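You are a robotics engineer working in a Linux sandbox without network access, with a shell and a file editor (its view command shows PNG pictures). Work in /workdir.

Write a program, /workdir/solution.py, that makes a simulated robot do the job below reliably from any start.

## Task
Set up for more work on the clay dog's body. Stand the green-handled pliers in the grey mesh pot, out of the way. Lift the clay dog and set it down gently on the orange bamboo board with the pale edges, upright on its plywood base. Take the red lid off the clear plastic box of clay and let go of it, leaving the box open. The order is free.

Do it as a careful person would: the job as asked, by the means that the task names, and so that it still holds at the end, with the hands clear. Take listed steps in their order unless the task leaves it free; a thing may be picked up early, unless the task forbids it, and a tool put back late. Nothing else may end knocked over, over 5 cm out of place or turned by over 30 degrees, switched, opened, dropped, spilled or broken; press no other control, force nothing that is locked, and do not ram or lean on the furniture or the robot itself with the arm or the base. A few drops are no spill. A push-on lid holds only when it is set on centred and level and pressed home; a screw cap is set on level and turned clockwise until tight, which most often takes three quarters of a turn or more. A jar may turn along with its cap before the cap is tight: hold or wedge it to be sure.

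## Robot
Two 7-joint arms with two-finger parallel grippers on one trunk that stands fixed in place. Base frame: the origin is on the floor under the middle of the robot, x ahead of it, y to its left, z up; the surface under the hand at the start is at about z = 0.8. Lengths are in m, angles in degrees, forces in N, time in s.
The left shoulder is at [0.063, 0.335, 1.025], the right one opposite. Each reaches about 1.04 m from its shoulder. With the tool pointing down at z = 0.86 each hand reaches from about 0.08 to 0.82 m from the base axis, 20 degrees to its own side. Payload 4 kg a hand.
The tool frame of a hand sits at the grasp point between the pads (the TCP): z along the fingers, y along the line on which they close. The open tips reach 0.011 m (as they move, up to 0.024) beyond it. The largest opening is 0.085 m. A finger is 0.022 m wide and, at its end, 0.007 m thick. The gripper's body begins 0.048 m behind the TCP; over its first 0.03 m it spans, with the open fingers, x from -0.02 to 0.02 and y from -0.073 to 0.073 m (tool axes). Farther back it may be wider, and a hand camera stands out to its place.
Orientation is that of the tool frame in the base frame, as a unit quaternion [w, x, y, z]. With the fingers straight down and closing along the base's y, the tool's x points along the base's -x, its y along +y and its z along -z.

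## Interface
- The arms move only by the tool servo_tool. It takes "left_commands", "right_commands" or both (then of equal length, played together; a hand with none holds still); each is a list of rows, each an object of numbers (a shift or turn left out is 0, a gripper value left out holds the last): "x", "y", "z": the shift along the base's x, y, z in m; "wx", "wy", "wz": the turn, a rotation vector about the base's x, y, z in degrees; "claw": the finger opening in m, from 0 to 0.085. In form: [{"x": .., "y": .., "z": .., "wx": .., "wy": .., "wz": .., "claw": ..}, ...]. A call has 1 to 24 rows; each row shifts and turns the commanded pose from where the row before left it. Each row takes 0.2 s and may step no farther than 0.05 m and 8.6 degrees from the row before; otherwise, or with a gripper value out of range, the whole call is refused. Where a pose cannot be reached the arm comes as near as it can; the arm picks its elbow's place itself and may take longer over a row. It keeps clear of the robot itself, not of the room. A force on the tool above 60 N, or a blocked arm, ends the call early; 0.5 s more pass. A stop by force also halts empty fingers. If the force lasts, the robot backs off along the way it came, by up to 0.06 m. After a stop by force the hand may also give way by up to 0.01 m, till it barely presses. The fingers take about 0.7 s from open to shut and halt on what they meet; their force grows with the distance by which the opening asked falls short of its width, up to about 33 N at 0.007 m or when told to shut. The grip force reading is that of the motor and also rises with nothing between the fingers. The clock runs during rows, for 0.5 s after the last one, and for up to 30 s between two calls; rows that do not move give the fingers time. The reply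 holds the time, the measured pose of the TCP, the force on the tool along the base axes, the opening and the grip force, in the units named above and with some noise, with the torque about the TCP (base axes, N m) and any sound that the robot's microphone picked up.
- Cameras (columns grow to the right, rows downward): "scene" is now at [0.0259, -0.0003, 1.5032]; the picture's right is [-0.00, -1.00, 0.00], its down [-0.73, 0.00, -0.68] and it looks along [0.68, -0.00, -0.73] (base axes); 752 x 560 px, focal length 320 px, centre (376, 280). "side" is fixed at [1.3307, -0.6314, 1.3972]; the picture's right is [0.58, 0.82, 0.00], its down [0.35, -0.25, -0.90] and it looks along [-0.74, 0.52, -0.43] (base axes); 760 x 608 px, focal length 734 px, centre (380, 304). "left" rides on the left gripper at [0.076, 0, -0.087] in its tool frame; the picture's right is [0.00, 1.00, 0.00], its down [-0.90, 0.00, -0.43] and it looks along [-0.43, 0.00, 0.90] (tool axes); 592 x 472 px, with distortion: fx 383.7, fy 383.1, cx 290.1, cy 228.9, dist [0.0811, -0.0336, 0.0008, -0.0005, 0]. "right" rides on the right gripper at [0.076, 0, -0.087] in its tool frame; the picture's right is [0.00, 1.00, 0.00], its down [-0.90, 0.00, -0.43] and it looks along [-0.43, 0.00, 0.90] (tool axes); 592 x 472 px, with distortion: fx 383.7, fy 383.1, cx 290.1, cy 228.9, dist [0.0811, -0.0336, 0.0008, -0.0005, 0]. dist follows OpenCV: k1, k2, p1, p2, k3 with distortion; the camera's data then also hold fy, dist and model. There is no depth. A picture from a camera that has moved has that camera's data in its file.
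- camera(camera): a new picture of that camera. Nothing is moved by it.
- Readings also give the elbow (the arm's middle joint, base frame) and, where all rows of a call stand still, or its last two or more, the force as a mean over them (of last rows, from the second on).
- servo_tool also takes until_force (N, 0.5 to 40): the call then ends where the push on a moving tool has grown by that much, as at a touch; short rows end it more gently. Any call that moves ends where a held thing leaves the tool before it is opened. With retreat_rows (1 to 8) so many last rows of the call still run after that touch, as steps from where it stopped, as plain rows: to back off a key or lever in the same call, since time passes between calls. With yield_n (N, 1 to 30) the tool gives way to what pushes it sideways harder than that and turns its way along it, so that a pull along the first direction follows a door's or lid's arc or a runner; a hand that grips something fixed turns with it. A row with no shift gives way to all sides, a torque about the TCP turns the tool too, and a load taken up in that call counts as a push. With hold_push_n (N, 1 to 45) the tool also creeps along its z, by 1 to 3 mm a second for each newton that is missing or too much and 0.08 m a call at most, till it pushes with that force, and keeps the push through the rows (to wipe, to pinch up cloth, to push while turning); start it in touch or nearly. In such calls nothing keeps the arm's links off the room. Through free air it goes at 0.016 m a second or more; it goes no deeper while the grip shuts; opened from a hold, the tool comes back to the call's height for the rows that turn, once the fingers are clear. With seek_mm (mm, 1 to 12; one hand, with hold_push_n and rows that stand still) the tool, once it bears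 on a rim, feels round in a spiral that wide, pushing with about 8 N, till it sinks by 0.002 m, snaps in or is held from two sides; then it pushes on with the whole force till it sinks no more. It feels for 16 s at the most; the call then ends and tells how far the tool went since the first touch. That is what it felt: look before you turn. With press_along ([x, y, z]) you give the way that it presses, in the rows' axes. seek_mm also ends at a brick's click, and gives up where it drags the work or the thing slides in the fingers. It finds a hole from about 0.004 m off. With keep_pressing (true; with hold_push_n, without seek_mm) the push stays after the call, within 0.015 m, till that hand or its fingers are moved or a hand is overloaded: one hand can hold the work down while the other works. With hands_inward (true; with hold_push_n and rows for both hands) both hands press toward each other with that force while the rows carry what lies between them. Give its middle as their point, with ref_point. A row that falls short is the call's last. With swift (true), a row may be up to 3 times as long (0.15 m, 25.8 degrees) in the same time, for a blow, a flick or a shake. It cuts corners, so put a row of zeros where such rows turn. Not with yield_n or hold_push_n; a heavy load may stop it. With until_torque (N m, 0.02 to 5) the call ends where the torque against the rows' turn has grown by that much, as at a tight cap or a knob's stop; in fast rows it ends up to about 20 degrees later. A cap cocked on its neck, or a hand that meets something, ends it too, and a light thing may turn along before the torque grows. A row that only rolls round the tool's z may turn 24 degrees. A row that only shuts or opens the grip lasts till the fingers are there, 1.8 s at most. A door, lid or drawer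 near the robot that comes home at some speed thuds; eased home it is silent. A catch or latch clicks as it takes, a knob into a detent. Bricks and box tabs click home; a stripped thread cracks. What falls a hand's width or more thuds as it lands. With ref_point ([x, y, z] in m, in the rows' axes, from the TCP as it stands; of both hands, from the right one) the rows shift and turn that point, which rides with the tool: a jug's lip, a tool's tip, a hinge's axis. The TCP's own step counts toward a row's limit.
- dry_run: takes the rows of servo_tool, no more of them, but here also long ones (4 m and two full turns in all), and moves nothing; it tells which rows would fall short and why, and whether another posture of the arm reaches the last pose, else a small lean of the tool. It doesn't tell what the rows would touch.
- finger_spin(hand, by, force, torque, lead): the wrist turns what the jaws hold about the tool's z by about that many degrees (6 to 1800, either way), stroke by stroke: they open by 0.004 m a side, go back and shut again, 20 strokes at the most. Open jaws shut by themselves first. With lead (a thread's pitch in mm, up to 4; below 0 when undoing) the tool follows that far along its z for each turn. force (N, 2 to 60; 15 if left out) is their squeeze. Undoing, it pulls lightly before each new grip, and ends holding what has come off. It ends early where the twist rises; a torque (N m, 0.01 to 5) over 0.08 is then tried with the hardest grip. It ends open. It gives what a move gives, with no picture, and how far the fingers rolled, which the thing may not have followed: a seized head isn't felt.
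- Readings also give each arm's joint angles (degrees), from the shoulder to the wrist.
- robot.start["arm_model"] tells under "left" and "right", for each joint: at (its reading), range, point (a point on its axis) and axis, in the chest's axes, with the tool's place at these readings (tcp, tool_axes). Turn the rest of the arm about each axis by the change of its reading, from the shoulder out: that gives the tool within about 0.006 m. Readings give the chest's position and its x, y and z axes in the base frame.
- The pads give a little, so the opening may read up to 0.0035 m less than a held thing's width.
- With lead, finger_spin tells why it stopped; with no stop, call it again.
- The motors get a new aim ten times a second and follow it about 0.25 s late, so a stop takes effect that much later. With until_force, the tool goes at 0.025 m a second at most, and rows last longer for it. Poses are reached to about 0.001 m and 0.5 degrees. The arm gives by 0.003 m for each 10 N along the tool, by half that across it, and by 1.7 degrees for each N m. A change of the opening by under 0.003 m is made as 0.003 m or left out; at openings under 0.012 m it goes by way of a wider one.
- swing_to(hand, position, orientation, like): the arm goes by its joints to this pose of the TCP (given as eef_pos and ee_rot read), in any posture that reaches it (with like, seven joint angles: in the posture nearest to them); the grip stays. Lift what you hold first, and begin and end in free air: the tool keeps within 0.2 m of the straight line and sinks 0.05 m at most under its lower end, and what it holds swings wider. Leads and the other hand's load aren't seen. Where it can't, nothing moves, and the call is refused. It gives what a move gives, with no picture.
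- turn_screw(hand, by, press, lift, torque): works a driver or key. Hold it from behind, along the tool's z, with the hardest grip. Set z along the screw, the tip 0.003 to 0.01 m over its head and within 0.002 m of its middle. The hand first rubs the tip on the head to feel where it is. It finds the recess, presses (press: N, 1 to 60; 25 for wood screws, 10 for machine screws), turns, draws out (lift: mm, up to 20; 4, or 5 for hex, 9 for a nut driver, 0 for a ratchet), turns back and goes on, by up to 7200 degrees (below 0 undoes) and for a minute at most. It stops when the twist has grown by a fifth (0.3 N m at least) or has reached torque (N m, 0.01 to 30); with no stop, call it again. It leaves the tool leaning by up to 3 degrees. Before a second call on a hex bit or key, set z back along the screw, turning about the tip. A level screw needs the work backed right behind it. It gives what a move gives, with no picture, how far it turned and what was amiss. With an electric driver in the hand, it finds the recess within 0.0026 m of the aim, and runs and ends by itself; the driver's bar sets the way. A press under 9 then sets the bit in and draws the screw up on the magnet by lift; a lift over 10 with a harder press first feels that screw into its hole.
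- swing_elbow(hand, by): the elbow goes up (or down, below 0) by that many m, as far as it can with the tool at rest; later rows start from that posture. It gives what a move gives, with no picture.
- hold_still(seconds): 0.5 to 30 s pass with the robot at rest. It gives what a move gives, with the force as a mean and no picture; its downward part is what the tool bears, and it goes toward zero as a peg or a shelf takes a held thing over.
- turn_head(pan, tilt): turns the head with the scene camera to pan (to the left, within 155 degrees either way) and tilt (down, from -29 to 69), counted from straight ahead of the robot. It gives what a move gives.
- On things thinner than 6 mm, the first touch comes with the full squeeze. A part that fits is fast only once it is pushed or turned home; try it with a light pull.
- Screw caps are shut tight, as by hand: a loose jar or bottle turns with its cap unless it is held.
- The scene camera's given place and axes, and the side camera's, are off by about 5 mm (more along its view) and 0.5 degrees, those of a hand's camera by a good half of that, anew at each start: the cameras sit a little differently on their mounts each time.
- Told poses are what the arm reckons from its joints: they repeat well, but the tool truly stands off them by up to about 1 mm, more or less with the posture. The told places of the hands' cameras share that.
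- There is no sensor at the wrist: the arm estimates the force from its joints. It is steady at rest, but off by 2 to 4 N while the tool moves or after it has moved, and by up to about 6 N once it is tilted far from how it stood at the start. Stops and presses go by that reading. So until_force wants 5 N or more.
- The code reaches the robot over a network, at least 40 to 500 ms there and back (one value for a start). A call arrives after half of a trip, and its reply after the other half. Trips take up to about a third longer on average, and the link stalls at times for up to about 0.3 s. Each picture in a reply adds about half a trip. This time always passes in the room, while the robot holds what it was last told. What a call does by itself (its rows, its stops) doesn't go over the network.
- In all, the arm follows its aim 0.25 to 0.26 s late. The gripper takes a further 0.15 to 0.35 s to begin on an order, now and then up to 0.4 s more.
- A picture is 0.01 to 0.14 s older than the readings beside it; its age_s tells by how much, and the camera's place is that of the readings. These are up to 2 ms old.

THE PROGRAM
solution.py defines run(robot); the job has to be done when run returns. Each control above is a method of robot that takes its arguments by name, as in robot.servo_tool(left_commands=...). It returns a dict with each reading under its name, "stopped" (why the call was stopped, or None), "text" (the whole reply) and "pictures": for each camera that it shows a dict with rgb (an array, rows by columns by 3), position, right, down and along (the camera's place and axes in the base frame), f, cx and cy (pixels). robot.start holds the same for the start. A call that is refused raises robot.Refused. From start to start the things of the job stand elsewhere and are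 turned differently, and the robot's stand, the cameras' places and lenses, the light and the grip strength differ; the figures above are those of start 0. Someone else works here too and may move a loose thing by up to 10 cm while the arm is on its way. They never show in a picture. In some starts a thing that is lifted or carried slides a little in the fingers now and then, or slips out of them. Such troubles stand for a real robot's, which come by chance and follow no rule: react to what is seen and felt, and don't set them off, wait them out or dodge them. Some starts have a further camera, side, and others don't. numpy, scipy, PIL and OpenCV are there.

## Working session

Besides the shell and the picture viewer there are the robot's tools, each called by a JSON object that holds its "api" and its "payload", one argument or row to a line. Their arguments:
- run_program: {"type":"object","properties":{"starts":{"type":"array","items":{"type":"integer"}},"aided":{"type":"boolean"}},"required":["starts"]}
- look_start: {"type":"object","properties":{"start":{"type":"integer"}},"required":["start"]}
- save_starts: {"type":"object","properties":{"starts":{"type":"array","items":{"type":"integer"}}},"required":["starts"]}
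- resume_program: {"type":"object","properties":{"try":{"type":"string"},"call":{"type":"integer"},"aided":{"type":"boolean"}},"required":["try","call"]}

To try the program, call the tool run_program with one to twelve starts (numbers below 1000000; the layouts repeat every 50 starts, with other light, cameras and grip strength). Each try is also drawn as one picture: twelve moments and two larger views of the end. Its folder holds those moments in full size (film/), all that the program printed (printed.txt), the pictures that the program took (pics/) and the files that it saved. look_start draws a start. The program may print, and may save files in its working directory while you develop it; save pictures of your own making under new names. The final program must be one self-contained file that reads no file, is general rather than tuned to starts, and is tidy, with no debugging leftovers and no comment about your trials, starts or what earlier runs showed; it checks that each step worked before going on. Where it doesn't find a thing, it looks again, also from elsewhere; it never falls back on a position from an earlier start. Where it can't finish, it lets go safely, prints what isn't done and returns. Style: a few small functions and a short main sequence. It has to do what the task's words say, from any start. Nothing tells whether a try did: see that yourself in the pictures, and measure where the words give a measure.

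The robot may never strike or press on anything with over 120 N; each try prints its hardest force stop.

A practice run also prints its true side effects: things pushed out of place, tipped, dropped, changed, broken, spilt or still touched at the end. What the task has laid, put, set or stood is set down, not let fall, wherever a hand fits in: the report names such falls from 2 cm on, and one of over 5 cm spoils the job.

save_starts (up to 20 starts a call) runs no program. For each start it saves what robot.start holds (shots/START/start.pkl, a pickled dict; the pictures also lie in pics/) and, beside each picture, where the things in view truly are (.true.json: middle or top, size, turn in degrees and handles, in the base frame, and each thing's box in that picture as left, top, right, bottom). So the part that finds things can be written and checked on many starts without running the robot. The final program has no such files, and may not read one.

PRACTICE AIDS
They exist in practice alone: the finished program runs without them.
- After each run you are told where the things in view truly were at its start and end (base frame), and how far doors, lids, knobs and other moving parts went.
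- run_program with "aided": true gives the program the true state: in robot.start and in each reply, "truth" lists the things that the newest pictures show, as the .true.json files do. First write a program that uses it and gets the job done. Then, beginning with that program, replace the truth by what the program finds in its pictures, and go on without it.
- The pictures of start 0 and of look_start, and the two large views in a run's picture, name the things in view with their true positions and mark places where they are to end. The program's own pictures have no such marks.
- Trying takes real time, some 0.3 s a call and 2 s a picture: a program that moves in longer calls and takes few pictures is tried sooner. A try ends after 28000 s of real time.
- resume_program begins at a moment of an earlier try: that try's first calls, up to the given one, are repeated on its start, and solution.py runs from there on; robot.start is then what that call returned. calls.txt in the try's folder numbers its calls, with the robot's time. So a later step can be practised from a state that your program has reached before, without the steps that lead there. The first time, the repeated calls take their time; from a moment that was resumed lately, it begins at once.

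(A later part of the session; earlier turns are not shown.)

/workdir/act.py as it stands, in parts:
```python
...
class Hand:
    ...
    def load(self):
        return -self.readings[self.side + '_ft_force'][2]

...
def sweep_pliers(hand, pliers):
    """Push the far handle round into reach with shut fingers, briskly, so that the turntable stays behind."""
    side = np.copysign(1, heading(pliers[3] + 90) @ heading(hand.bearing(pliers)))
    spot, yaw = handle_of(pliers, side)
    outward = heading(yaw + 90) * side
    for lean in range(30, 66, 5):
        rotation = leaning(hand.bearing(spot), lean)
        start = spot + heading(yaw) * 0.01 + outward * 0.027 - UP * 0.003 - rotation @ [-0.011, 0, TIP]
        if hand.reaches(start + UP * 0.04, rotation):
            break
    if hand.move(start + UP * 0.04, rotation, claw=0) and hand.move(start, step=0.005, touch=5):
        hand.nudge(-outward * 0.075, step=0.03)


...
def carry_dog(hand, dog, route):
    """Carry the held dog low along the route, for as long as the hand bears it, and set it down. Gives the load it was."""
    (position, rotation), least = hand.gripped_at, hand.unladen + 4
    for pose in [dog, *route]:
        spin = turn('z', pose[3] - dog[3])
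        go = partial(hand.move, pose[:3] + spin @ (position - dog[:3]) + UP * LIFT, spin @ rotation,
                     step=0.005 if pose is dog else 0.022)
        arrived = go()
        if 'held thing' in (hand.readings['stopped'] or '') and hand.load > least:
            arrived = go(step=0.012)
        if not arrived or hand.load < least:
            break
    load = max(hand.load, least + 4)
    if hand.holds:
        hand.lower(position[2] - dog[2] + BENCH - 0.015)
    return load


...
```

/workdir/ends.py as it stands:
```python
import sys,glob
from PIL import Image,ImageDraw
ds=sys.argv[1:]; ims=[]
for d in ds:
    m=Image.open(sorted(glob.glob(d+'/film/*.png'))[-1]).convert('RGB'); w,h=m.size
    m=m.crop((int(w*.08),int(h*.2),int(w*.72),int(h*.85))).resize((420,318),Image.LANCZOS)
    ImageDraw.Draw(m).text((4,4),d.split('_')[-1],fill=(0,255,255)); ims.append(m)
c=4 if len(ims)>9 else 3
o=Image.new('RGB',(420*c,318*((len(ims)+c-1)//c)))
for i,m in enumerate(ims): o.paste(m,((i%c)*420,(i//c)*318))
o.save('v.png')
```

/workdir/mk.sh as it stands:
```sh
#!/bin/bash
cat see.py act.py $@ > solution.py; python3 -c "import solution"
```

```bash
cd /workdir; python3 - <<'EOF'
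s=open('act.py').read()
s=s.replace('''    """Carry the held dog low along the route, for as long as the hand bears it, and set it down. Gives the load it was."""
''','''    """Carry the held dog low along the route, for as long as the hand bears it, and set it down.

    Gives the hand's load with the dog on it."""
''')
s=s.replace('''    """Push the far handle round into reach with shut fingers, briskly, so that the turntable stays behind."""''','''    """Push the far handle round into reach with shut fingers, briskly, so that the turntable does not follow."""''')
open('act.py','w').write(s)
s=open('see.py').read()
if not s.startswith('"""'):
    s='''"""Stand the pliers in the pot, set the clay dog on the bamboo board and take the lid off the box.

Things are found by fitting their shapes to pictures from the hands' cameras. Poses are (x, y, z, yaw).
"""
'''+s
open('see.py','w').write(s)
EOF
./mk.sh; python3 -m pyflakes solution.py 2>&1 | head; wc solution.py; awk 'length>125' solution.py | wc -l; python3 - <<'EOF'
import re,ast
s=open('/workdir/solution.py').read(); t=ast.parse(s)
names=[n.name for n in ast.walk(t) if isinstance(n,(ast.FunctionDef,ast.ClassDef))]+[x.id for n in t.body if isinstance(n,ast.Assign) for tt in n.targets for x in ast.walk(tt) if isinstance(x,ast.Name)]
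print([n for n in names if len(re.findall(r'\b%s\b'%n,s))<2])
print(re.findall(r'open\(|truth|pickle|print\(.*',s))
EOF
cp solution.py final_v8.py
```

```text
python3.13: No module named pyflakes
  871  5058 40122 solution.py
0
['run', '__init__']
["print('Not done: %s (%s)' % (', '.join(to_do.values()), reason))"]
```

{"api": "run_program", "payload": {
  "starts": [122,123,124,125,126,127,128,129]
}}

```text
start 122: the program ran to its end; ended at 388 s after 222 calls; force stops 0; side effects: none; picture: runs/033_start122/film.png
truly, at the start (base frame, m): long-nosed pliers middle [0.843, 0.108, 0.871], turned -121.0 degrees; tool pot middle [0.651, 0.226, 0.849], turned -94.0 degrees; clay dog model middle [0.501, -0.336, 0.923], turned -141.0 degrees; bamboo board middle [0.938, 0.052, 0.86], turned -69.0 degrees; scrap box middle [0.52, 0.02, 0.83], turned 0.0 degrees; lid middle [0.52, 0.02, 0.859], turned 0.0 degrees; thick clay roll middle [0.518, 0.022, 0.82]; clay strip middle [0.501, -0.397, 0.823]; steel spatula middle [0.795, -0.188, 0.858], turned -95.0 degrees
truly, at the end (base frame, m): long-nosed pliers middle [0.657, 0.241, 0.883], turned -127.0 degrees; tool pot middle [0.65, 0.226, 0.849], turned -93.0 degrees; clay dog model middle [0.914, 0.033, 0.988], turned 136.0 degrees; bamboo board middle [0.937, 0.052, 0.86], turned -69.0 degrees; scrap box middle [0.521, 0.021, 0.83], turned 0.0 degrees
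truly, parts that move: pliers arm turns from 0 (shut) to 32 (open) degrees: 0 at the start, 0 to 1.9 on the way, -0 at the end; plywood turntable turns from 0 (shut) to 360 (open) degrees: 0 at the start, 0 to 0.2 on the way, 0.1 at the end; left bench drawer slides from 0 (shut) to 360 (open) mm: 0 at the start, 0 to 0 on the way, 0 at the end; calipers leg turns from -10 (shut) to 70 (open) degrees: 0 at the start, 0 to 0 on the way, 0 at the end; middle bench drawer slides from 0 (shut) to 360 (open) mm: 0 at the start, 0 to 0 on the way, 0 at the end

start 123: the program ran to its end; ended at 367 s after 222 calls; force stops 0; side effects: none; picture: runs/033_start123/film.png
truly, at the start (base frame, m): long-nosed pliers middle [0.793, 0.108, 0.871], turned -121.0 degrees; tool pot middle [0.591, 0.159, 0.849], turned 168.0 degrees; clay dog model middle [0.452, -0.241, 0.923], turned -9.0 degrees; bamboo board middle [0.888, 0.052, 0.86], turned -69.0 degrees; scrap box middle [0.47, 0.02, 0.83], turned 0.0 degrees; lid middle [0.47, 0.02, 0.859], turned 0.0 degrees; thick clay roll middle [0.468, 0.022, 0.82]; clay strip middle [0.497, -0.2, 0.823]; clay pellet middle [0.649, 0.427, 0.812]
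truly, at the end (base frame, m): long-nosed pliers middle [0.603, 0.169, 0.883], turned -140.0 degrees; tool pot middle [0.591, 0.159, 0.849], turned 170.0 degrees; clay dog model middle [0.865, 0.032, 0.988], turned 139.0 degrees; bamboo board middle [0.887, 0.051, 0.86], turned -69.0 degrees; scrap box middle [0.47, 0.019, 0.83], turned 0.0 degrees
truly, parts that move: pliers arm turns from 0 (shut) to 32 (open) degrees: 0 at the start, 0 to 3.6 on the way, 1.5 at the end; plywood turntable turns from 0 (shut) to 360 (open) degrees: 0 at the start, 0 to 0.3 on the way, 0.1 at the end; middle bench drawer slides from 0 (shut) to 360 (open) mm: 0 at the start, 0 to 0 on the way, 0 at the end; calipers leg turns from -10 (shut) to 70 (open) degrees: 0 at the start, 0 to 0 on the way, 0 at the end

start 124: the program ran to its end; ended at 399 s after 220 calls; force stops 0; side effects: none; picture: runs/033_start124/film.png
truly, at the start (base frame, m): long-nosed pliers middle [0.793, 0.158, 0.871], turned -121.0 degrees; tool pot middle [0.389, 0.242, 0.849], turned 71.0 degrees; clay dog model middle [0.528, -0.319, 0.923], turned 56.0 degrees; bamboo board middle [0.888, 0.102, 0.86], turned -69.0 degrees; scrap box middle [0.47, 0.07, 0.83], turned 0.0 degrees; lid middle [0.47, 0.07, 0.859], turned 0.0 degrees; clay strip middle [0.51, -0.261, 0.823]
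truly, at the end (base frame, m): long-nosed pliers middle [0.401, 0.254, 0.883], turned -131.0 degrees; tool pot middle [0.39, 0.242, 0.849], turned 75.0 degrees; clay dog model middle [0.861, 0.086, 0.988], turned 137.0 degrees; bamboo board middle [0.887, 0.102, 0.86], turned -69.0 degrees; scrap box middle [0.471, 0.069, 0.83], turned 1.0 degrees; pliers arm middle [0.39, 0.275, 0.907], turned to 0.2 degrees (shut 0.0, open 32.0)
truly, parts that move: pliers arm turns from 0 (shut) to 32 (open) degrees: 0 at the start, 0 to 1.7 on the way, 0.2 at the end; plywood turntable turns from 0 (shut) to 360 (open) degrees: 0 at the start, 0 to 0.6 on the way, 0 at the end; left bench drawer slides from 0 (shut) to 360 (open) mm: 0 at the start, 0 to 0 on the way, 0 at the end; calipers leg turns from -10 (shut) to 70 (open) degrees: 0 at the start, 0 to 0 on the way, 0 at the end; middle bench drawer slides from 0 (shut) to 360 (open) mm: 0 at the start, 0 to 0 on the way, 0 at the end

start 125: the program ran to its end; ended at 429 s after 249 calls; force stops 0; side effects: none; picture: runs/033_start125/film.png
truly, at the start (base frame, m): long-nosed pliers middle [0.793, 0.208, 0.871], turned -121.0 degrees; tool pot middle [0.466, 0.487, 0.849], turned -93.0 degrees; clay dog model middle [0.437, -0.088, 0.923], turned -11.0 degrees; bamboo board middle [0.888, 0.152, 0.86], turned -69.0 degrees; scrap box middle [0.47, 0.12, 0.83], turned 0.0 degrees; lid middle [0.47, 0.12, 0.859], turned 0.0 degrees; clay strip middle [0.484, -0.048, 0.823]; thick clay roll middle [0.468, 0.122, 0.82]; steel spatula middle [0.745, -0.088, 0.858], turned -95.0 degrees
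truly, at the end (base frame, m): long-nosed pliers middle [0.461, 0.504, 0.883], turned -94.0 degrees; tool pot middle [0.466, 0.486, 0.849], turned -92.0 degrees; clay dog model middle [0.869, 0.133, 0.988], turned 138.0 degrees; bamboo board middle [0.888, 0.152, 0.86], turned -69.0 degrees; scrap box middle [0.472, 0.119, 0.83], turned 1.0 degrees; pliers arm middle [0.441, 0.509, 0.909], turned to -0.0 degrees (shut 0.0, open 32.0)
truly, parts that move: left bench drawer slides from 0 (shut) to 360 (open) mm: 0 at the start, 0 to 0 on the way, 0 at the end; pliers arm turns from 0 (shut) to 32 (open) degrees: 0 at the start, 0 to 1.1 on the way, -0 at the end; plywood turntable turns from 0 (shut) to 360 (open) degrees: 0 at the start, -0.3 to 0 on the way, -0.3 at the end; middle bench drawer slides from 0 (shut) to 360 (open) mm: 0 at the start, 0 to 0 on the way, 0 at the end; calipers leg turns from -10 (shut) to 70 (open) degrees: 0 at the start, 0 to 0 on the way, 0 at the end; right bench drawer slides from 0 (shut) to 360 (open) mm: 0 at the start, 0 to 0 on the way, 0 at the end

start 126: the program ran to its end; ended at 432 s after 221 calls; force stops 0; side effects: none; picture: runs/033_start126/film.png
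truly, at the start (base frame, m): long-nosed pliers middle [0.843, 0.108, 0.871], turned -121.0 degrees; tool pot middle [0.602, 0.269, 0.849], turned -174.0 degrees; clay dog model middle [0.506, -0.417, 0.923], turned 8.0 degrees; bamboo board middle [0.938, 0.052, 0.86], turned -69.0 degrees; scrap box middle [0.52, 0.02, 0.83], turned 0.0 degrees; lid middle [0.52, 0.02, 0.859], turned 0.0 degrees; thick clay roll middle [0.518, 0.022, 0.82]
truly, at the end (base frame, m): long-nosed pliers middle [0.61, 0.28, 0.884], turned -139.0 degrees; tool pot middle [0.602, 0.269, 0.849], turned -174.0 degrees; clay dog model middle [0.915, 0.04, 0.988], turned 142.0 degrees; bamboo board middle [0.937, 0.051, 0.86], turned -68.0 degrees; scrap box middle [0.522, 0.019, 0.83], turned 0.0 degrees
truly, parts that move: pliers arm turns from 0 (shut) to 32 (open) degrees: 0 at the start, 0 to 2.3 on the way, -0 at the end; plywood turntable turns from 0 (shut) to 360 (open) degrees: 0 at the start, 0 to 0.3 on the way, 0.3 at the end; left bench drawer slides from 0 (shut) to 360 (open) mm: 0 at the start, 0 to 0 on the way, 0 at the end; calipers leg turns from -10 (shut) to 70 (open) degrees: 0 at the start, 0 to 0 on the way, 0 at the end; right bench drawer slides from 0 (shut) to 360 (open) mm: 0 at the start, 0 to 0 on the way, 0 at the end; middle bench drawer slides from 0 (shut) to 360 (open) mm: 0 at the start, 0 to 0 on the way, 0 at the end

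start 127: the program ran to its end; ended at 381 s after 220 calls; force stops 0; side effects: none; picture: runs/033_start127/film.png
truly, at the start (base frame, m): long-nosed pliers middle [0.743, 0.108, 0.871], turned -121.0 degrees; tool pot middle [0.395, 0.281, 0.849], turned 65.0 degrees; clay dog model middle [0.53, -0.351, 0.923], turned -70.0 degrees; bamboo board middle [0.838, 0.052, 0.86], turned -69.0 degrees; scrap box middle [0.42, 0.02, 0.83], turned 0.0 degrees; lid middle [0.42, 0.02, 0.859], turned 0.0 degrees; thick clay roll middle [0.418, 0.022, 0.82]; steel spatula middle [0.695, -0.188, 0.858], turned -95.0 degrees; purple clay shaper middle [0.74, -0.186, 0.858], turned -107.0 degrees; clay strip middle [0.588, -0.371, 0.823]; clay nugget middle [0.762, -0.255, 0.86]
truly, at the end (base frame, m): long-nosed pliers middle [0.407, 0.292, 0.883], turned -146.0 degrees; tool pot middle [0.395, 0.281, 0.849], turned 65.0 degrees; clay dog model middle [0.818, 0.036, 0.988], turned 137.0 degrees; bamboo board middle [0.838, 0.052, 0.86], turned -69.0 degrees; scrap box middle [0.42, 0.02, 0.83], turned 0.0 degrees; pliers arm middle [0.4, 0.314, 0.908], turned to -0.0 degrees (shut 0.0, open 32.0)
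truly, parts that move: pliers arm turns from 0 (shut) to 32 (open) degrees: 0 at the start, 0 to 0.1 on the way, -0 at the end; plywood turntable turns from 0 (shut) to 360 (open) degrees: 0 at the start, -0.2 to 0 on the way, -0.1 at the end; left bench drawer slides from 0 (shut) to 360 (open) mm: 0 at the start, 0 to 0 on the way, 0 at the end; calipers leg turns from -10 (shut) to 70 (open) degrees: 0 at the start, 0 to 0 on the way, 0 at the end; middle bench drawer slides from 0 (shut) to 360 (open) mm: 0 at the start, 0 to 0 on the way, 0 at the end

start 128: the program ran to its end; ended at 401 s after 220 calls; force stops 0; side effects: none; picture: runs/033_start128/film.png
truly, at the start (base frame, m): long-nosed pliers middle [0.743, 0.108, 0.871], turned -121.0 degrees; tool pot middle [0.476, 0.242, 0.849], turned 174.0 degrees; clay dog model middle [0.401, -0.384, 0.923], turned -141.0 degrees; bamboo board middle [0.838, 0.052, 0.86], turned -69.0 degrees; scrap box middle [0.42, 0.02, 0.83], turned 0.0 degrees; lid middle [0.42, 0.02, 0.859], turned 0.0 degrees; thick clay roll middle [0.418, 0.022, 0.82]
truly, at the end (base frame, m): long-nosed pliers middle [0.485, 0.254, 0.883], turned -136.0 degrees; tool pot middle [0.475, 0.241, 0.849], turned 174.0 degrees; clay dog model middle [0.816, 0.038, 0.988], turned 135.0 degrees; bamboo board middle [0.838, 0.052, 0.86], turned -69.0 degrees; scrap box middle [0.42, 0.02, 0.83], turned 0.0 degrees; pliers arm middle [0.474, 0.274, 0.908], turned to 0.1 degrees (shut 0.0, open 32.0)
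truly, parts that move: pliers arm turns from 0 (shut) to 32 (open) degrees: 0 at the start, 0 to 0.8 on the way, 0.1 at the end; plywood turntable turns from 0 (shut) to 360 (open) degrees: 0 at the start, -0.2 to 0 on the way, -0.2 at the end; left bench drawer slides from 0 (shut) to 360 (open) mm: 0 at the start, 0 to 0 on the way, 0 at the end; calipers leg turns from -10 (shut) to 70 (open) degrees: 0 at the start, 0 to 0 on the way, 0 at the end; right bench drawer slides from 0 (shut) to 360 (open) mm: 0 at the start, 0 to 0 on the way, 0 at the end; middle bench drawer slides from 0 (shut) to 360 (open) mm: 0 at the start, 0 to 0 on the way, 0 at the end

start 129: the program ran to its end; ended at 439 s after 221 calls; force stops 0; side effects: none; picture: runs/033_start129/film.png
truly, at the start (base frame, m): long-nosed pliers middle [0.843, 0.108, 0.871], turned -121.0 degrees; tool pot middle [0.579, 0.266, 0.849], turned -56.0 degrees; clay dog model middle [0.51, -0.161, 0.923], turned 66.0 degrees; bamboo board middle [0.938, 0.052, 0.86], turned -69.0 degrees; scrap box middle [0.52, 0.02, 0.83], turned 0.0 degrees; clay strip middle [0.483, -0.107, 0.823]; lid middle [0.52, 0.02, 0.859], turned 0.0 degrees; thick clay roll middle [0.518, 0.022, 0.82]
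truly, at the end (base frame, m): long-nosed pliers middle [0.587, 0.278, 0.883], turned -126.0 degrees; tool pot middle [0.578, 0.266, 0.849], turned -56.0 degrees; clay dog model middle [0.911, 0.032, 0.988], turned 138.0 degrees; bamboo board middle [0.937, 0.051, 0.86], turned -69.0 degrees; scrap box middle [0.52, 0.02, 0.83], turned 0.0 degrees
truly, parts that move: pliers arm turns from 0 (shut) to 32 (open) degrees: 0 at the start, 0 to 3.1 on the way, 0.5 at the end; plywood turntable turns from 0 (shut) to 360 (open) degrees: 0 at the start, 0 to 0.1 on the way, 0.1 at the end; left bench drawer slides from 0 (shut) to 360 (open) mm: 0 at the start, 0 to 0 on the way, 0 at the end; middle bench drawer slides from 0 (shut) to 360 (open) mm: 0 at the start, 0 to 0 on the way, 0 at the end; calipers leg turns from -10 (shut) to 70 (open) degrees: 0 at the start, 0 to 0 on the way, 0 at the end
```

```bash
cd /workdir; cmp solution.py final_v8.py && echo same; cat runs/033_start*/printed.txt | head; python3 ends.py runs/033_start*
```

```text
same
```

View /workdir/v.png

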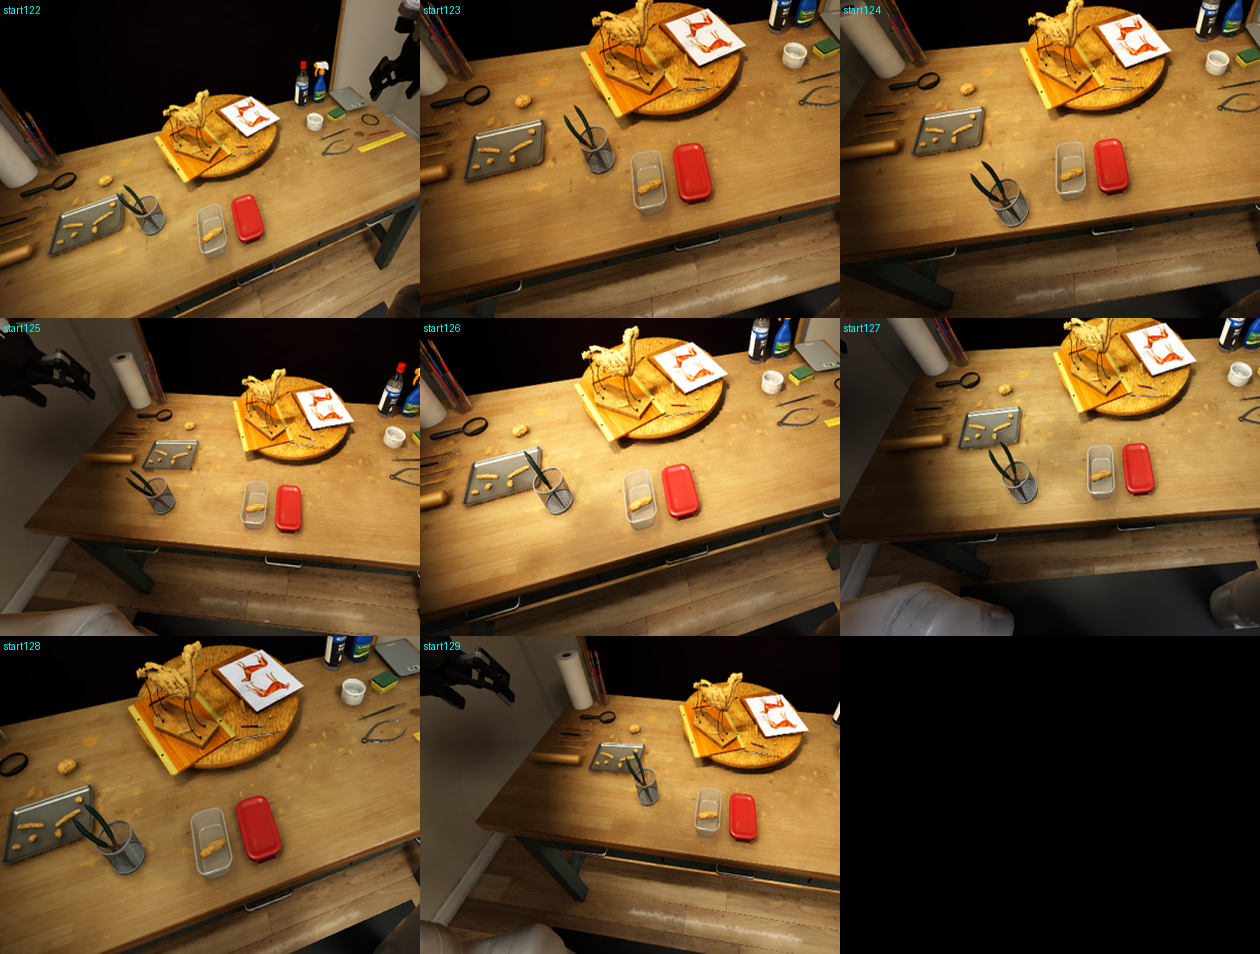

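{"api": "run_program", "payload": {
  "starts": [30,31,32,33,34,35,36,37,38,39]
}}

```text
start 30: the program ran to its end; ended at 393 s after 223 calls; force stops 0; side effects: none; picture: runs/034_start30/film.png
truly, at the start (base frame, m): long-nosed pliers middle [0.793, 0.208, 0.871], turned -121.0 degrees; tool pot middle [0.531, 0.23, 0.849], turned -91.0 degrees; clay dog model middle [0.448, -0.091, 0.923], turned -16.0 degrees; bamboo board middle [0.888, 0.152, 0.86], turned -69.0 degrees; scrap box middle [0.47, 0.12, 0.83], turned 0.0 degrees; lid middle [0.47, 0.12, 0.859], turned 0.0 degrees; clay strip middle [0.498, -0.056, 0.823]; thick clay roll middle [0.468, 0.122, 0.82]; steel spatula middle [0.745, -0.088, 0.858], turned -95.0 degrees
truly, at the end (base frame, m): long-nosed pliers middle [0.539, 0.243, 0.883], turned -131.0 degrees; tool pot middle [0.53, 0.23, 0.849], turned -89.0 degrees; clay dog model middle [0.867, 0.135, 0.988], turned 138.0 degrees; bamboo board middle [0.887, 0.151, 0.86], turned -68.0 degrees; scrap box middle [0.47, 0.121, 0.83], turned 0.0 degrees; pliers arm middle [0.526, 0.262, 0.908], turned to 0.0 degrees (shut 0.0, open 32.0)
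truly, parts that move: pliers arm turns from 0 (shut) to 32 (open) degrees: 0 at the start, 0 to 1.1 on the way, 0 at the end; plywood turntable turns from 0 (shut) to 360 (open) degrees: 0 at the start, -0.1 to 0.3 on the way, 0.3 at the end; middle bench drawer slides from 0 (shut) to 360 (open) mm: 0 at the start, 0 to 0 on the way, 0 at the end; calipers leg turns from -10 (shut) to 70 (open) degrees: 0 at the start, 0 to 0 on the way, 0 at the end; right bench drawer slides from 0 (shut) to 360 (open) mm: 0 at the start, 0 to 0 on the way, 0 at the end

start 31: the program ran to its end; ended at 428 s after 223 calls; force stops 0; side effects: none; picture: runs/034_start31/film.png
truly, at the start (base frame, m): long-nosed pliers middle [0.843, 0.108, 0.871], turned -121.0 degrees; tool pot middle [0.517, 0.228, 0.849], turned 112.0 degrees; clay dog model middle [0.539, -0.146, 0.923], turned -97.0 degrees; bamboo board middle [0.938, 0.052, 0.86], turned -69.0 degrees; scrap box middle [0.52, 0.02, 0.83], turned 0.0 degrees; lid middle [0.52, 0.02, 0.859], turned 0.0 degrees; clay strip middle [0.581, -0.19, 0.823]; thick clay roll middle [0.518, 0.022, 0.82]; steel spatula middle [0.795, -0.188, 0.858], turned -95.0 degrees
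truly, at the end (base frame, m): long-nosed pliers middle [0.525, 0.241, 0.883], turned -122.0 degrees; tool pot middle [0.516, 0.228, 0.849], turned 112.0 degrees; clay dog model middle [0.917, 0.038, 0.988], turned 138.0 degrees; bamboo board middle [0.937, 0.051, 0.86], turned -69.0 degrees; scrap box middle [0.521, 0.018, 0.83], turned 1.0 degrees; pliers arm middle [0.511, 0.26, 0.907], turned to -0.0 degrees (shut 0.0, open 32.0)
truly, parts that move: pliers arm turns from 0 (shut) to 32 (open) degrees: 0 at the start, 0 to 3.4 on the way, -0 at the end; plywood turntable turns from 0 (shut) to 360 (open) degrees: 0 at the start, 0 to 0.1 on the way, 0.1 at the end; left bench drawer slides from 0 (shut) to 360 (open) mm: 0 at the start, 0 to 0 on the way, 0 at the end; middle bench drawer slides from 0 (shut) to 360 (open) mm: 0 at the start, 0 to 0 on the way, 0 at the end; calipers leg turns from -10 (shut) to 70 (open) degrees: 0 at the start, 0 to 0 on the way, 0 at the end

start 32: the program ran to its end; ended at 528 s after 260 calls; force stops 0; side effects: none; picture: runs/034_start32/film.png
truly, at the start (base frame, m): long-nosed pliers middle [0.843, 0.158, 0.871], turned -121.0 degrees; tool pot middle [0.451, 0.408, 0.849], turned -143.0 degrees; clay dog model middle [0.552, -0.344, 0.923], turned -177.0 degrees; bamboo board middle [0.938, 0.102, 0.86], turned -69.0 degrees; scrap box middle [0.52, 0.07, 0.83], turned 0.0 degrees; lid middle [0.52, 0.07, 0.859], turned 0.0 degrees; thick clay roll middle [0.518, 0.072, 0.82]
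truly, at the end (base frame, m): long-nosed pliers middle [0.45, 0.422, 0.884], turned -123.0 degrees; tool pot middle [0.452, 0.406, 0.849], turned -142.0 degrees; clay dog model middle [0.899, 0.099, 0.988], turned 145.0 degrees; bamboo board middle [0.936, 0.101, 0.86], turned -68.0 degrees; scrap box middle [0.521, 0.071, 0.83], turned 0.0 degrees; pliers arm middle [0.474, 0.386, 0.905], turned to 31.4 degrees (shut 0.0, open 32.0)
truly, parts that move: pliers arm turns from 0 (shut) to 32 (open) degrees: 0 at the start, 0 to 32 on the way, 31.4 at the end; plywood turntable turns from 0 (shut) to 360 (open) degrees: 0 at the start, -0.3 to 0.6 on the way, 0.6 at the end; left bench drawer slides from 0 (shut) to 360 (open) mm: 0 at the start, 0 to 0 on the way, 0 at the end; calipers leg turns from -10 (shut) to 70 (open) degrees: 0 at the start, 0 to 0 on the way, 0 at the end; right bench drawer slides from 0 (shut) to 360 (open) mm: 0 at the start, 0 to 0 on the way, 0 at the end; middle bench drawer slides from 0 (shut) to 360 (open) mm: 0 at the start, 0 to 0 on the way, 0 at the end

start 33: the program ran to its end; ended at 408 s after 249 calls; force stops 0; side effects: none; picture: runs/034_start33/film.png
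truly, at the start (base frame, m): long-nosed pliers middle [0.793, 0.158, 0.871], turned -121.0 degrees; tool pot middle [0.406, 0.443, 0.849], turned 1.0 degrees; clay dog model middle [0.491, -0.304, 0.923], turned -159.0 degrees; bamboo board middle [0.888, 0.102, 0.86], turned -69.0 degrees; scrap box middle [0.47, 0.07, 0.83], turned 0.0 degrees; lid middle [0.47, 0.07, 0.859], turned 0.0 degrees; thick clay roll middle [0.468, 0.072, 0.82]
truly, at the end (base frame, m): long-nosed pliers middle [0.409, 0.459, 0.882], turned -100.0 degrees; tool pot middle [0.406, 0.444, 0.849], turned 3.0 degrees; clay dog model middle [0.86, 0.077, 0.988], turned 141.0 degrees; bamboo board middle [0.888, 0.102, 0.86], turned -69.0 degrees; scrap box middle [0.471, 0.071, 0.83], turned 0.0 degrees; pliers arm middle [0.388, 0.47, 0.907], turned to 0.4 degrees (shut 0.0, open 32.0)
truly, parts that move: pliers arm turns from 0 (shut) to 32 (open) degrees: 0 at the start, 0 to 2.5 on the way, 0.4 at the end; plywood turntable turns from 0 (shut) to 360 (open) degrees: 0 at the start, -0.2 to 0.6 on the way, -0.2 at the end; left bench drawer slides from 0 (shut) to 360 (open) mm: 0 at the start, 0 to 0 on the way, 0 at the end; calipers leg turns from -10 (shut) to 70 (open) degrees: 0 at the start, 0 to 0 on the way, 0 at the end; middle bench drawer slides from 0 (shut) to 360 (open) mm: 0 at the start, 0 to 0 on the way, 0 at the end; right bench drawer slides from 0 (shut) to 360 (open) mm: 0 at the start, 0 to 0 on the way, 0 at the end

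start 34: the program ran to its end; ended at 536 s after 308 calls; force stops 0; side effects: none; picture: runs/034_start34/film.png
truly, at the start (base frame, m): long-nosed pliers middle [0.843, 0.158, 0.871], turned -121.0 degrees; tool pot middle [0.555, 0.468, 0.849], turned -129.0 degrees; clay dog model middle [0.492, -0.415, 0.923], turned -107.0 degrees; bamboo board middle [0.938, 0.102, 0.86], turned -69.0 degrees; scrap box middle [0.52, 0.07, 0.83], turned 0.0 degrees; lid middle [0.52, 0.07, 0.859], turned 0.0 degrees; thick clay roll middle [0.518, 0.072, 0.82]; steel spatula middle [0.795, -0.138, 0.858], turned -95.0 degrees
truly, at the end (base frame, m): long-nosed pliers middle [0.556, 0.483, 0.882], turned -86.0 degrees; tool pot middle [0.554, 0.467, 0.849], turned -130.0 degrees; clay dog model middle [0.913, 0.08, 0.988], turned 137.0 degrees; bamboo board middle [0.935, 0.1, 0.86], turned -68.0 degrees; scrap box middle [0.521, 0.071, 0.83], turned -1.0 degrees; pliers arm middle [0.532, 0.491, 0.905], turned to -0.0 degrees (shut 0.0, open 32.0)
truly, parts that move: left bench drawer slides from 0 (shut) to 360 (open) mm: 0 at the start, 0 to 0 on the way, 0 at the end; pliers arm turns from 0 (shut) to 32 (open) degrees: 0 at the start, 0 to 2 on the way, -0 at the end; plywood turntable turns from 0 (shut) to 360 (open) degrees: 0 at the start, 0 to 1 on the way, 0.8 at the end; middle bench drawer slides from 0 (shut) to 360 (open) mm: 0 at the start, 0 to 0 on the way, 0 at the end; calipers leg turns from -10 (shut) to 70 (open) degrees: 0 at the start, 0 to 0 on the way, 0 at the end; right bench drawer slides from 0 (shut) to 360 (open) mm: 0 at the start, 0 to 0 on the way, 0 at the end

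start 35: the program ran to its end; ended at 419 s after 221 calls; force stops 0; side effects: none; picture: runs/034_start35/film.png
truly, at the start (base frame, m): long-nosed pliers middle [0.793, 0.208, 0.871], turned -121.0 degrees; tool pot middle [0.464, 0.327, 0.849], turned 14.0 degrees; clay dog model middle [0.452, -0.198, 0.923], turned -15.0 degrees; bamboo board middle [0.888, 0.152, 0.86], turned -69.0 degrees; scrap box middle [0.47, 0.12, 0.83], turned 0.0 degrees; lid middle [0.47, 0.12, 0.859], turned 0.0 degrees; clay strip middle [0.502, -0.162, 0.823]; thick clay roll middle [0.468, 0.122, 0.82]
truly, at the end (base frame, m): long-nosed pliers middle [0.471, 0.34, 0.882], turned -119.0 degrees; tool pot middle [0.464, 0.326, 0.849], turned 14.0 degrees; clay dog model middle [0.864, 0.132, 0.988], turned 137.0 degrees; bamboo board middle [0.887, 0.151, 0.86], turned -68.0 degrees; scrap box middle [0.471, 0.121, 0.83], turned -1.0 degrees; pliers arm middle [0.455, 0.357, 0.907], turned to 0.0 degrees (shut 0.0, open 32.0)
truly, parts that move: pliers arm turns from 0 (shut) to 32 (open) degrees: 0 at the start, 0 to 1.8 on the way, 0 at the end; plywood turntable turns from 0 (shut) to 360 (open) degrees: 0 at the start, -0.1 to 0.3 on the way, 0.2 at the end; left bench drawer slides from 0 (shut) to 360 (open) mm: 0 at the start, 0 to 0 on the way, 0 at the end; middle bench drawer slides from 0 (shut) to 360 (open) mm: 0 at the start, 0 to 0 on the way, 0 at the end; calipers leg turns from -10 (shut) to 70 (open) degrees: 0 at the start, 0 to 0 on the way, 0 at the end; right bench drawer slides from 0 (shut) to 360 (open) mm: 0 at the start, 0 to 0 on the way, 0 at the end

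start 36: the program ran to its end; ended at 394 s after 210 calls; force stops 0; side effects: none; picture: runs/034_start36/film.png
truly, at the start (base frame, m): long-nosed pliers middle [0.843, 0.108, 0.871], turned -121.0 degrees; tool pot middle [0.471, 0.369, 0.849], turned -31.0 degrees; clay dog model middle [0.489, -0.299, 0.923], turned 139.0 degrees; bamboo board middle [0.938, 0.052, 0.86], turned -69.0 degrees; scrap box middle [0.52, 0.02, 0.83], turned 0.0 degrees; lid middle [0.52, 0.02, 0.859], turned 0.0 degrees; clay strip middle [0.429, -0.31, 0.823]; thick clay roll middle [0.518, 0.022, 0.82]
truly, at the end (base frame, m): long-nosed pliers middle [0.476, 0.384, 0.884], turned -76.0 degrees; tool pot middle [0.47, 0.37, 0.849], turned -33.0 degrees; clay dog model middle [0.917, 0.035, 0.988], turned 136.0 degrees; bamboo board middle [0.937, 0.051, 0.86], turned -68.0 degrees; scrap box middle [0.521, 0.022, 0.83], turned -1.0 degrees; pliers arm middle [0.441, 0.362, 0.905], turned to 28.8 degrees (shut 0.0, open 32.0)
truly, parts that move: pliers arm turns from 0 (shut) to 32 (open) degrees: 0 at the start, 0 to 32 on the way, 28.8 at the end; plywood turntable turns from 0 (shut) to 360 (open) degrees: 0 at the start, -0.1 to 0.4 on the way, 0.4 at the end; left bench drawer slides from 0 (shut) to 360 (open) mm: 0 at the start, 0 to 0 on the way, 0 at the end; middle bench drawer slides from 0 (shut) to 360 (open) mm: 0 at the start, 0 to 0 on the way, 0 at the end; calipers leg turns from -10 (shut) to 70 (open) degrees: 0 at the start, 0 to 0 on the way, 0 at the end

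start 37: the program ran to its end; ended at 396 s after 234 calls; force stops 0; side effects: none; picture: runs/034_start37/film.png
truly, at the start (base frame, m): long-nosed pliers middle [0.843, 0.158, 0.871], turned -121.0 degrees; tool pot middle [0.556, 0.375, 0.849], turned -98.0 degrees; clay dog model middle [0.506, -0.218, 0.923], turned 25.0 degrees; bamboo board middle [0.938, 0.102, 0.86], turned -69.0 degrees; scrap box middle [0.52, 0.07, 0.83], turned 0.0 degrees; lid middle [0.52, 0.07, 0.859], turned 0.0 degrees; clay strip middle [0.52, -0.159, 0.823]; thick clay roll middle [0.518, 0.072, 0.82]; steel spatula middle [0.795, -0.138, 0.858], turned -95.0 degrees
truly, at the end (base frame, m): long-nosed pliers middle [0.561, 0.388, 0.882], turned -111.0 degrees; tool pot middle [0.555, 0.373, 0.849], turned -97.0 degrees; clay dog model middle [0.921, 0.085, 0.988], turned 139.0 degrees; bamboo board middle [0.937, 0.101, 0.86], turned -69.0 degrees; scrap box middle [0.52, 0.07, 0.83], turned 0.0 degrees; pliers arm middle [0.542, 0.403, 0.907], turned to 0.2 degrees (shut 0.0, open 32.0)
truly, parts that move: left bench drawer slides from 0 (shut) to 360 (open) mm: 0 at the start, 0 to 0 on the way, 0 at the end; pliers arm turns from 0 (shut) to 32 (open) degrees: 0 at the start, 0 to 2.8 on the way, 0.2 at the end; plywood turntable turns from 0 (shut) to 360 (open) degrees: 0 at the start, 0 to 0.1 on the way, 0.1 at the end; middle bench drawer slides from 0 (shut) to 360 (open) mm: 0 at the start, 0 to 0 on the way, 0 at the end; calipers leg turns from -10 (shut) to 70 (open) degrees: 0 at the start, 0 to 0 on the way, 0 at the end

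start 38: the program ran to its end; ended at 419 s after 264 calls; force stops 0; side effects: none; picture: runs/034_start38/film.png
truly, at the start (base frame, m): long-nosed pliers middle [0.743, 0.158, 0.871], turned -121.0 degrees; tool pot middle [0.341, 0.281, 0.849], turned 16.0 degrees; clay dog model middle [0.461, -0.241, 0.923], turned -69.0 degrees; bamboo board middle [0.838, 0.102, 0.86], turned -69.0 degrees; scrap box middle [0.42, 0.07, 0.83], turned 0.0 degrees; lid middle [0.42, 0.07, 0.859], turned 0.0 degrees; thick clay roll middle [0.418, 0.072, 0.82]; clay strip middle [0.519, -0.259, 0.823]; steel spatula middle [0.695, -0.138, 0.858], turned -95.0 degrees
truly, at the end (base frame, m): long-nosed pliers middle [0.348, 0.297, 0.883], turned -128.0 degrees; tool pot middle [0.34, 0.281, 0.849], turned 17.0 degrees; clay dog model middle [0.82, 0.089, 0.988], turned 139.0 degrees; bamboo board middle [0.837, 0.101, 0.86], turned -69.0 degrees; scrap box middle [0.42, 0.07, 0.83], turned 0.0 degrees; pliers arm middle [0.334, 0.313, 0.909], turned to -0.0 degrees (shut 0.0, open 32.0)
truly, parts that move: pliers arm turns from 0 (shut) to 32 (open) degrees: 0 at the start, 0 to 1.1 on the way, -0 at the end; plywood turntable turns from 0 (shut) to 360 (open) degrees: 0 at the start, -0.1 to 0.2 on the way, 0.1 at the end; left bench drawer slides from 0 (shut) to 360 (open) mm: 0 at the start, 0 to 0 on the way, 0 at the end; calipers leg turns from -10 (shut) to 70 (open) degrees: 0 at the start, 0 to 0 on the way, 0 at the end; middle bench drawer slides from 0 (shut) to 360 (open) mm: 0 at the start, 0 to 0 on the way, 0 at the end

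start 39: the program ran to its end; ended at 397 s after 221 calls; force stops 0; side effects: none; picture: runs/034_start39/film.png
truly, at the start (base frame, m): long-nosed pliers middle [0.743, 0.158, 0.871], turned -121.0 degrees; tool pot middle [0.429, 0.368, 0.849], turned 115.0 degrees; clay dog model middle [0.485, -0.315, 0.923], turned -167.0 degrees; bamboo board middle [0.838, 0.102, 0.86], turned -69.0 degrees; scrap box middle [0.42, 0.07, 0.83], turned 0.0 degrees; lid middle [0.42, 0.07, 0.859], turned 0.0 degrees; thick clay roll middle [0.418, 0.072, 0.82]; clay strip middle [0.459, -0.37, 0.823]; steel spatula middle [0.695, -0.138, 0.858], turned -95.0 degrees
truly, at the end (base frame, m): long-nosed pliers middle [0.433, 0.383, 0.882], turned -108.0 degrees; tool pot middle [0.429, 0.368, 0.849], turned 115.0 degrees; clay dog model middle [0.819, 0.088, 0.988], turned 143.0 degrees; bamboo board middle [0.841, 0.104, 0.86], turned -70.0 degrees; scrap box middle [0.42, 0.07, 0.83], turned 0.0 degrees; pliers arm middle [0.414, 0.396, 0.907], turned to 0.0 degrees (shut 0.0, open 32.0)
truly, parts that move: pliers arm turns from 0 (shut) to 32 (open) degrees: 0 at the start, 0 to 0.5 on the way, 0 at the end; plywood turntable turns from 0 (shut) to 360 (open) degrees: 0 at the start, -1.2 to 0 on the way, -1.2 at the end; left bench drawer slides from 0 (shut) to 360 (open) mm: 0 at the start, 0 to 0 on the way, 0 at the end; calipers leg turns from -10 (shut) to 70 (open) degrees: 0 at the start, 0 to 0 on the way, 0 at the end; middle bench drawer slides from 0 (shut) to 360 (open) mm: 0 at the start, 0 to 0 on the way, 0 at the end; right bench drawer slides from 0 (shut) to 360 (open) mm: 0 at the start, 0 to 0 on the way, 0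 at the end
```

```bash
cd /workdir; cat runs/034_start*/printed.txt | head; python3 ends.py runs/034_start*; for s in 32 33 34 36 37 38; do echo "== $s: $(grep -c . runs/034_start$s/calls.txt) calls"; grep -i -E "left the|stop" runs/034_start$s/calls.txt | head -3; done; head -3 runs/034_start34/calls.txt; ls runs/034_start34/pics | wc -l
```

```text
== 32: 260 calls
== 33: 249 calls
== 34: 308 calls
== 36: 210 calls
== 37: 234 calls
== 38: 264 calls
1 5.5 s servo_tool
2 7.2 s servo_tool
3 12.8 s servo_tool
146
```

View /workdir/v.png

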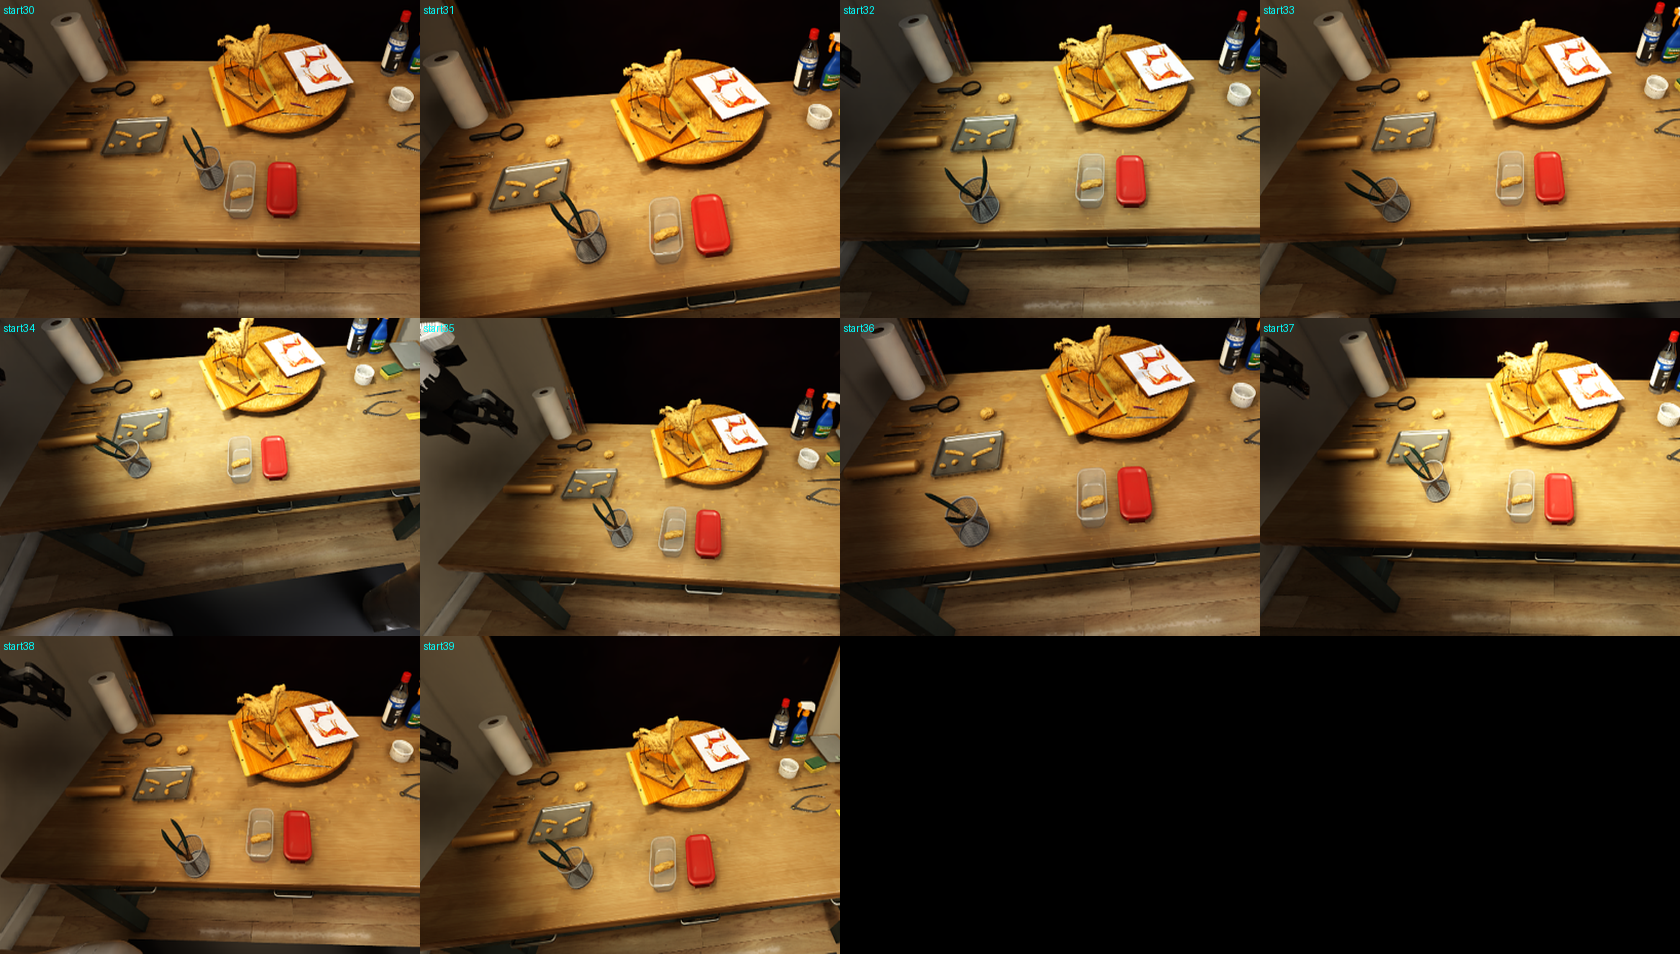

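```bash
cd /workdir; cat > seq.py <<'EOF'
import sys,glob,json,numpy as np
for d in sys.argv[1:]:
    out=[]
    for f in sorted(glob.glob(d+'/pics/*.json')):
        n=f.split('/')[-1][:-5]
        if n.startswith('000'): continue
        j=json.load(open(f)); p=j['position']
        out.append('%s%s(%.2f,%.2f,%.2f)'%(n[:3],n[4].upper(),*p))
    print(d,len(out),' '.join(out).replace('0.','.'))
EOF
python3 seq.py runs/034_start39 | cut -c1-1300
python3 - <<'EOF'
import glob,json
def phase(side,p):
    x,y,z=p
    if side=='l' and z<1.06 and x>.55 and y>-.05: return 'p'     # close to lying pliers
    if side=='r' and y>-.2 and z>1.0 and x<.6: return 'w'
    if side=='r' and z<1.1 and y<=-.05: return 'c'
    if side=='l' and z<1.0 and y<-.05: return 'f'
    return side.upper()
for d in sorted(glob.glob('/workdir/runs/03[34]_start*')):
    s=''
    for f in sorted(glob.glob(d+'/pics/*.json')):
        n=f.split('/')[-1]
        if n.startswith('000'): continue
        s+=phase(n[4],json.load(open(f))['position'])
    print(d[-8:],len(s),s)
EOF
```

```text
runs/034_start39 47 009L(.46,.30,1.30) 013L(.40,.37,1.18) 018L(.72,.17,1.36) 021L(.81,.11,1.24) 025L(.76,.16,1.30) 029L(.71,.14,1.25) 034L(.79,.28,1.03) 038L(.79,.29,1.00) 043L(.79,.29,.98) 055R(.34,.13,1.29) 057L(.45,.49,1.17) 061R(.34,.13,1.29) 063L(.45,.48,1.15) 067R(.34,.13,1.29) 069L(.46,.48,1.13) 073R(.34,.13,1.29) 075L(.46,.48,1.10) 085R(.34,.13,1.29) 094L(.72,.17,1.36) 098L(.81,.11,1.24) 103R(.47,-.30,1.39) 106R(.47,-.34,1.39) 110R(.46,-.31,1.27) 113R(.46,-.34,1.27) 120R(.45,-.26,1.05) 123R(.45,-.25,1.05) 139L(.41,-.24,1.38) 143L(.38,-.26,1.38) 146L(.43,-.25,1.26) 149L(.42,-.26,1.26) 155L(.38,-.10,.97) 158L(.38,-.10,.97) 163L(.42,-.15,.96) 166L(.43,-.15,.96) 186L(.68,.15,1.43) 189L(.67,.11,1.43) 192L(.77,.11,1.32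) 195L(.76,.08,1.32) 197L(.76,.08,1.32) 202L(.47,.02,1.30) 205L(.40,.08,1.25) 212R(.26,.07,1.00) 216R(.26,.07,.94) 222L(.39,.09,1.30) 225L(.40,.09,1.25) 244L(.39,.10,1.30) 247L(.42,-.04,1.21)
start122 47 LLLLLLpppwLwLwLwLwLLRRRRccLLLLffffLLLLLLLRRLLLL
start123 47 LLLLLLpppwLwLwLwLwLLRRRRccLLLLffffLLLLLLLwRLLLL
start124 47 LLLLLLpppwLwLwLwLwLLRRRRccLLLLffffLLLLLLLwRLLLL
start125 54 LLLLLLpLLLLpppwLwLwLwLwLwLLRRwwwwLLLLffffLLLLLLLRRLLLL
start126 47 LLLLLLpppwLwLwLwLwLLRRRRccLLLLffffLLLLLLLRRLLLL
start127 47 LLLLLLpppwLwLwLwLwLLRRRRccLLLLffffLLLLLLLRRLLLL
start128 47 LLLLLLpppwLwLwLwLwLLRRRRccLLLLffffLLLLLLLRRLLLL
start129 47 LLLLLLpppwLwLwLwLwLLRRwwwwLLLLffffLLLLLLLRRLLLL
_start30 47 LLLLLLpppwLwLwLwLwLLRRwwwwLLLLffffLLLLLLLRRLLLL
_start31 47 LLLLLLpppwLwLwLwLwLLRRwwwwLLLLffffLLLLLLLRRLLLL
_start32 58 LLLLLLpppLLLLpppwLwLwLwLwLwLwLLRRRRccLLLLffffLLLLLLLRRLLLL
_start33 54 LLLLLLpppLLLLpppwLwLwLwLwLLRRRRccLLLLffffLLLLLLLwRLLLL
_start34 69 LLLLLLpLLLLLLLLLLLLpppLLLLpppwLwLwLwLwLwLLRRRRccLLLLffffLLLLLLLRRLLLL
_start35 47 LLLLLLpppwLwLwLwLwLLRRRRccLLLLffffLLLLLLLRRLLLL
_start36 47 LLLLLLpppwLwLwLwLwLwLLRRRRLLLLffffLLLLLLLRRLLLL
_start37 50 LLLLLLLLLpppwLwLwLwLwLLRRRRccLLLLffffLLLLLLLwRLLLL
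_start38 57 LLLLLLpppwLwLwLwLwLLRRRRccLLLLRRRRccLLLLffffLLLLLLLwRLLLL
_start39 47 LLLLLLpppwLwLwLwLwLLRRRRccLLLLffffLLLLLLLRRLLLL
```

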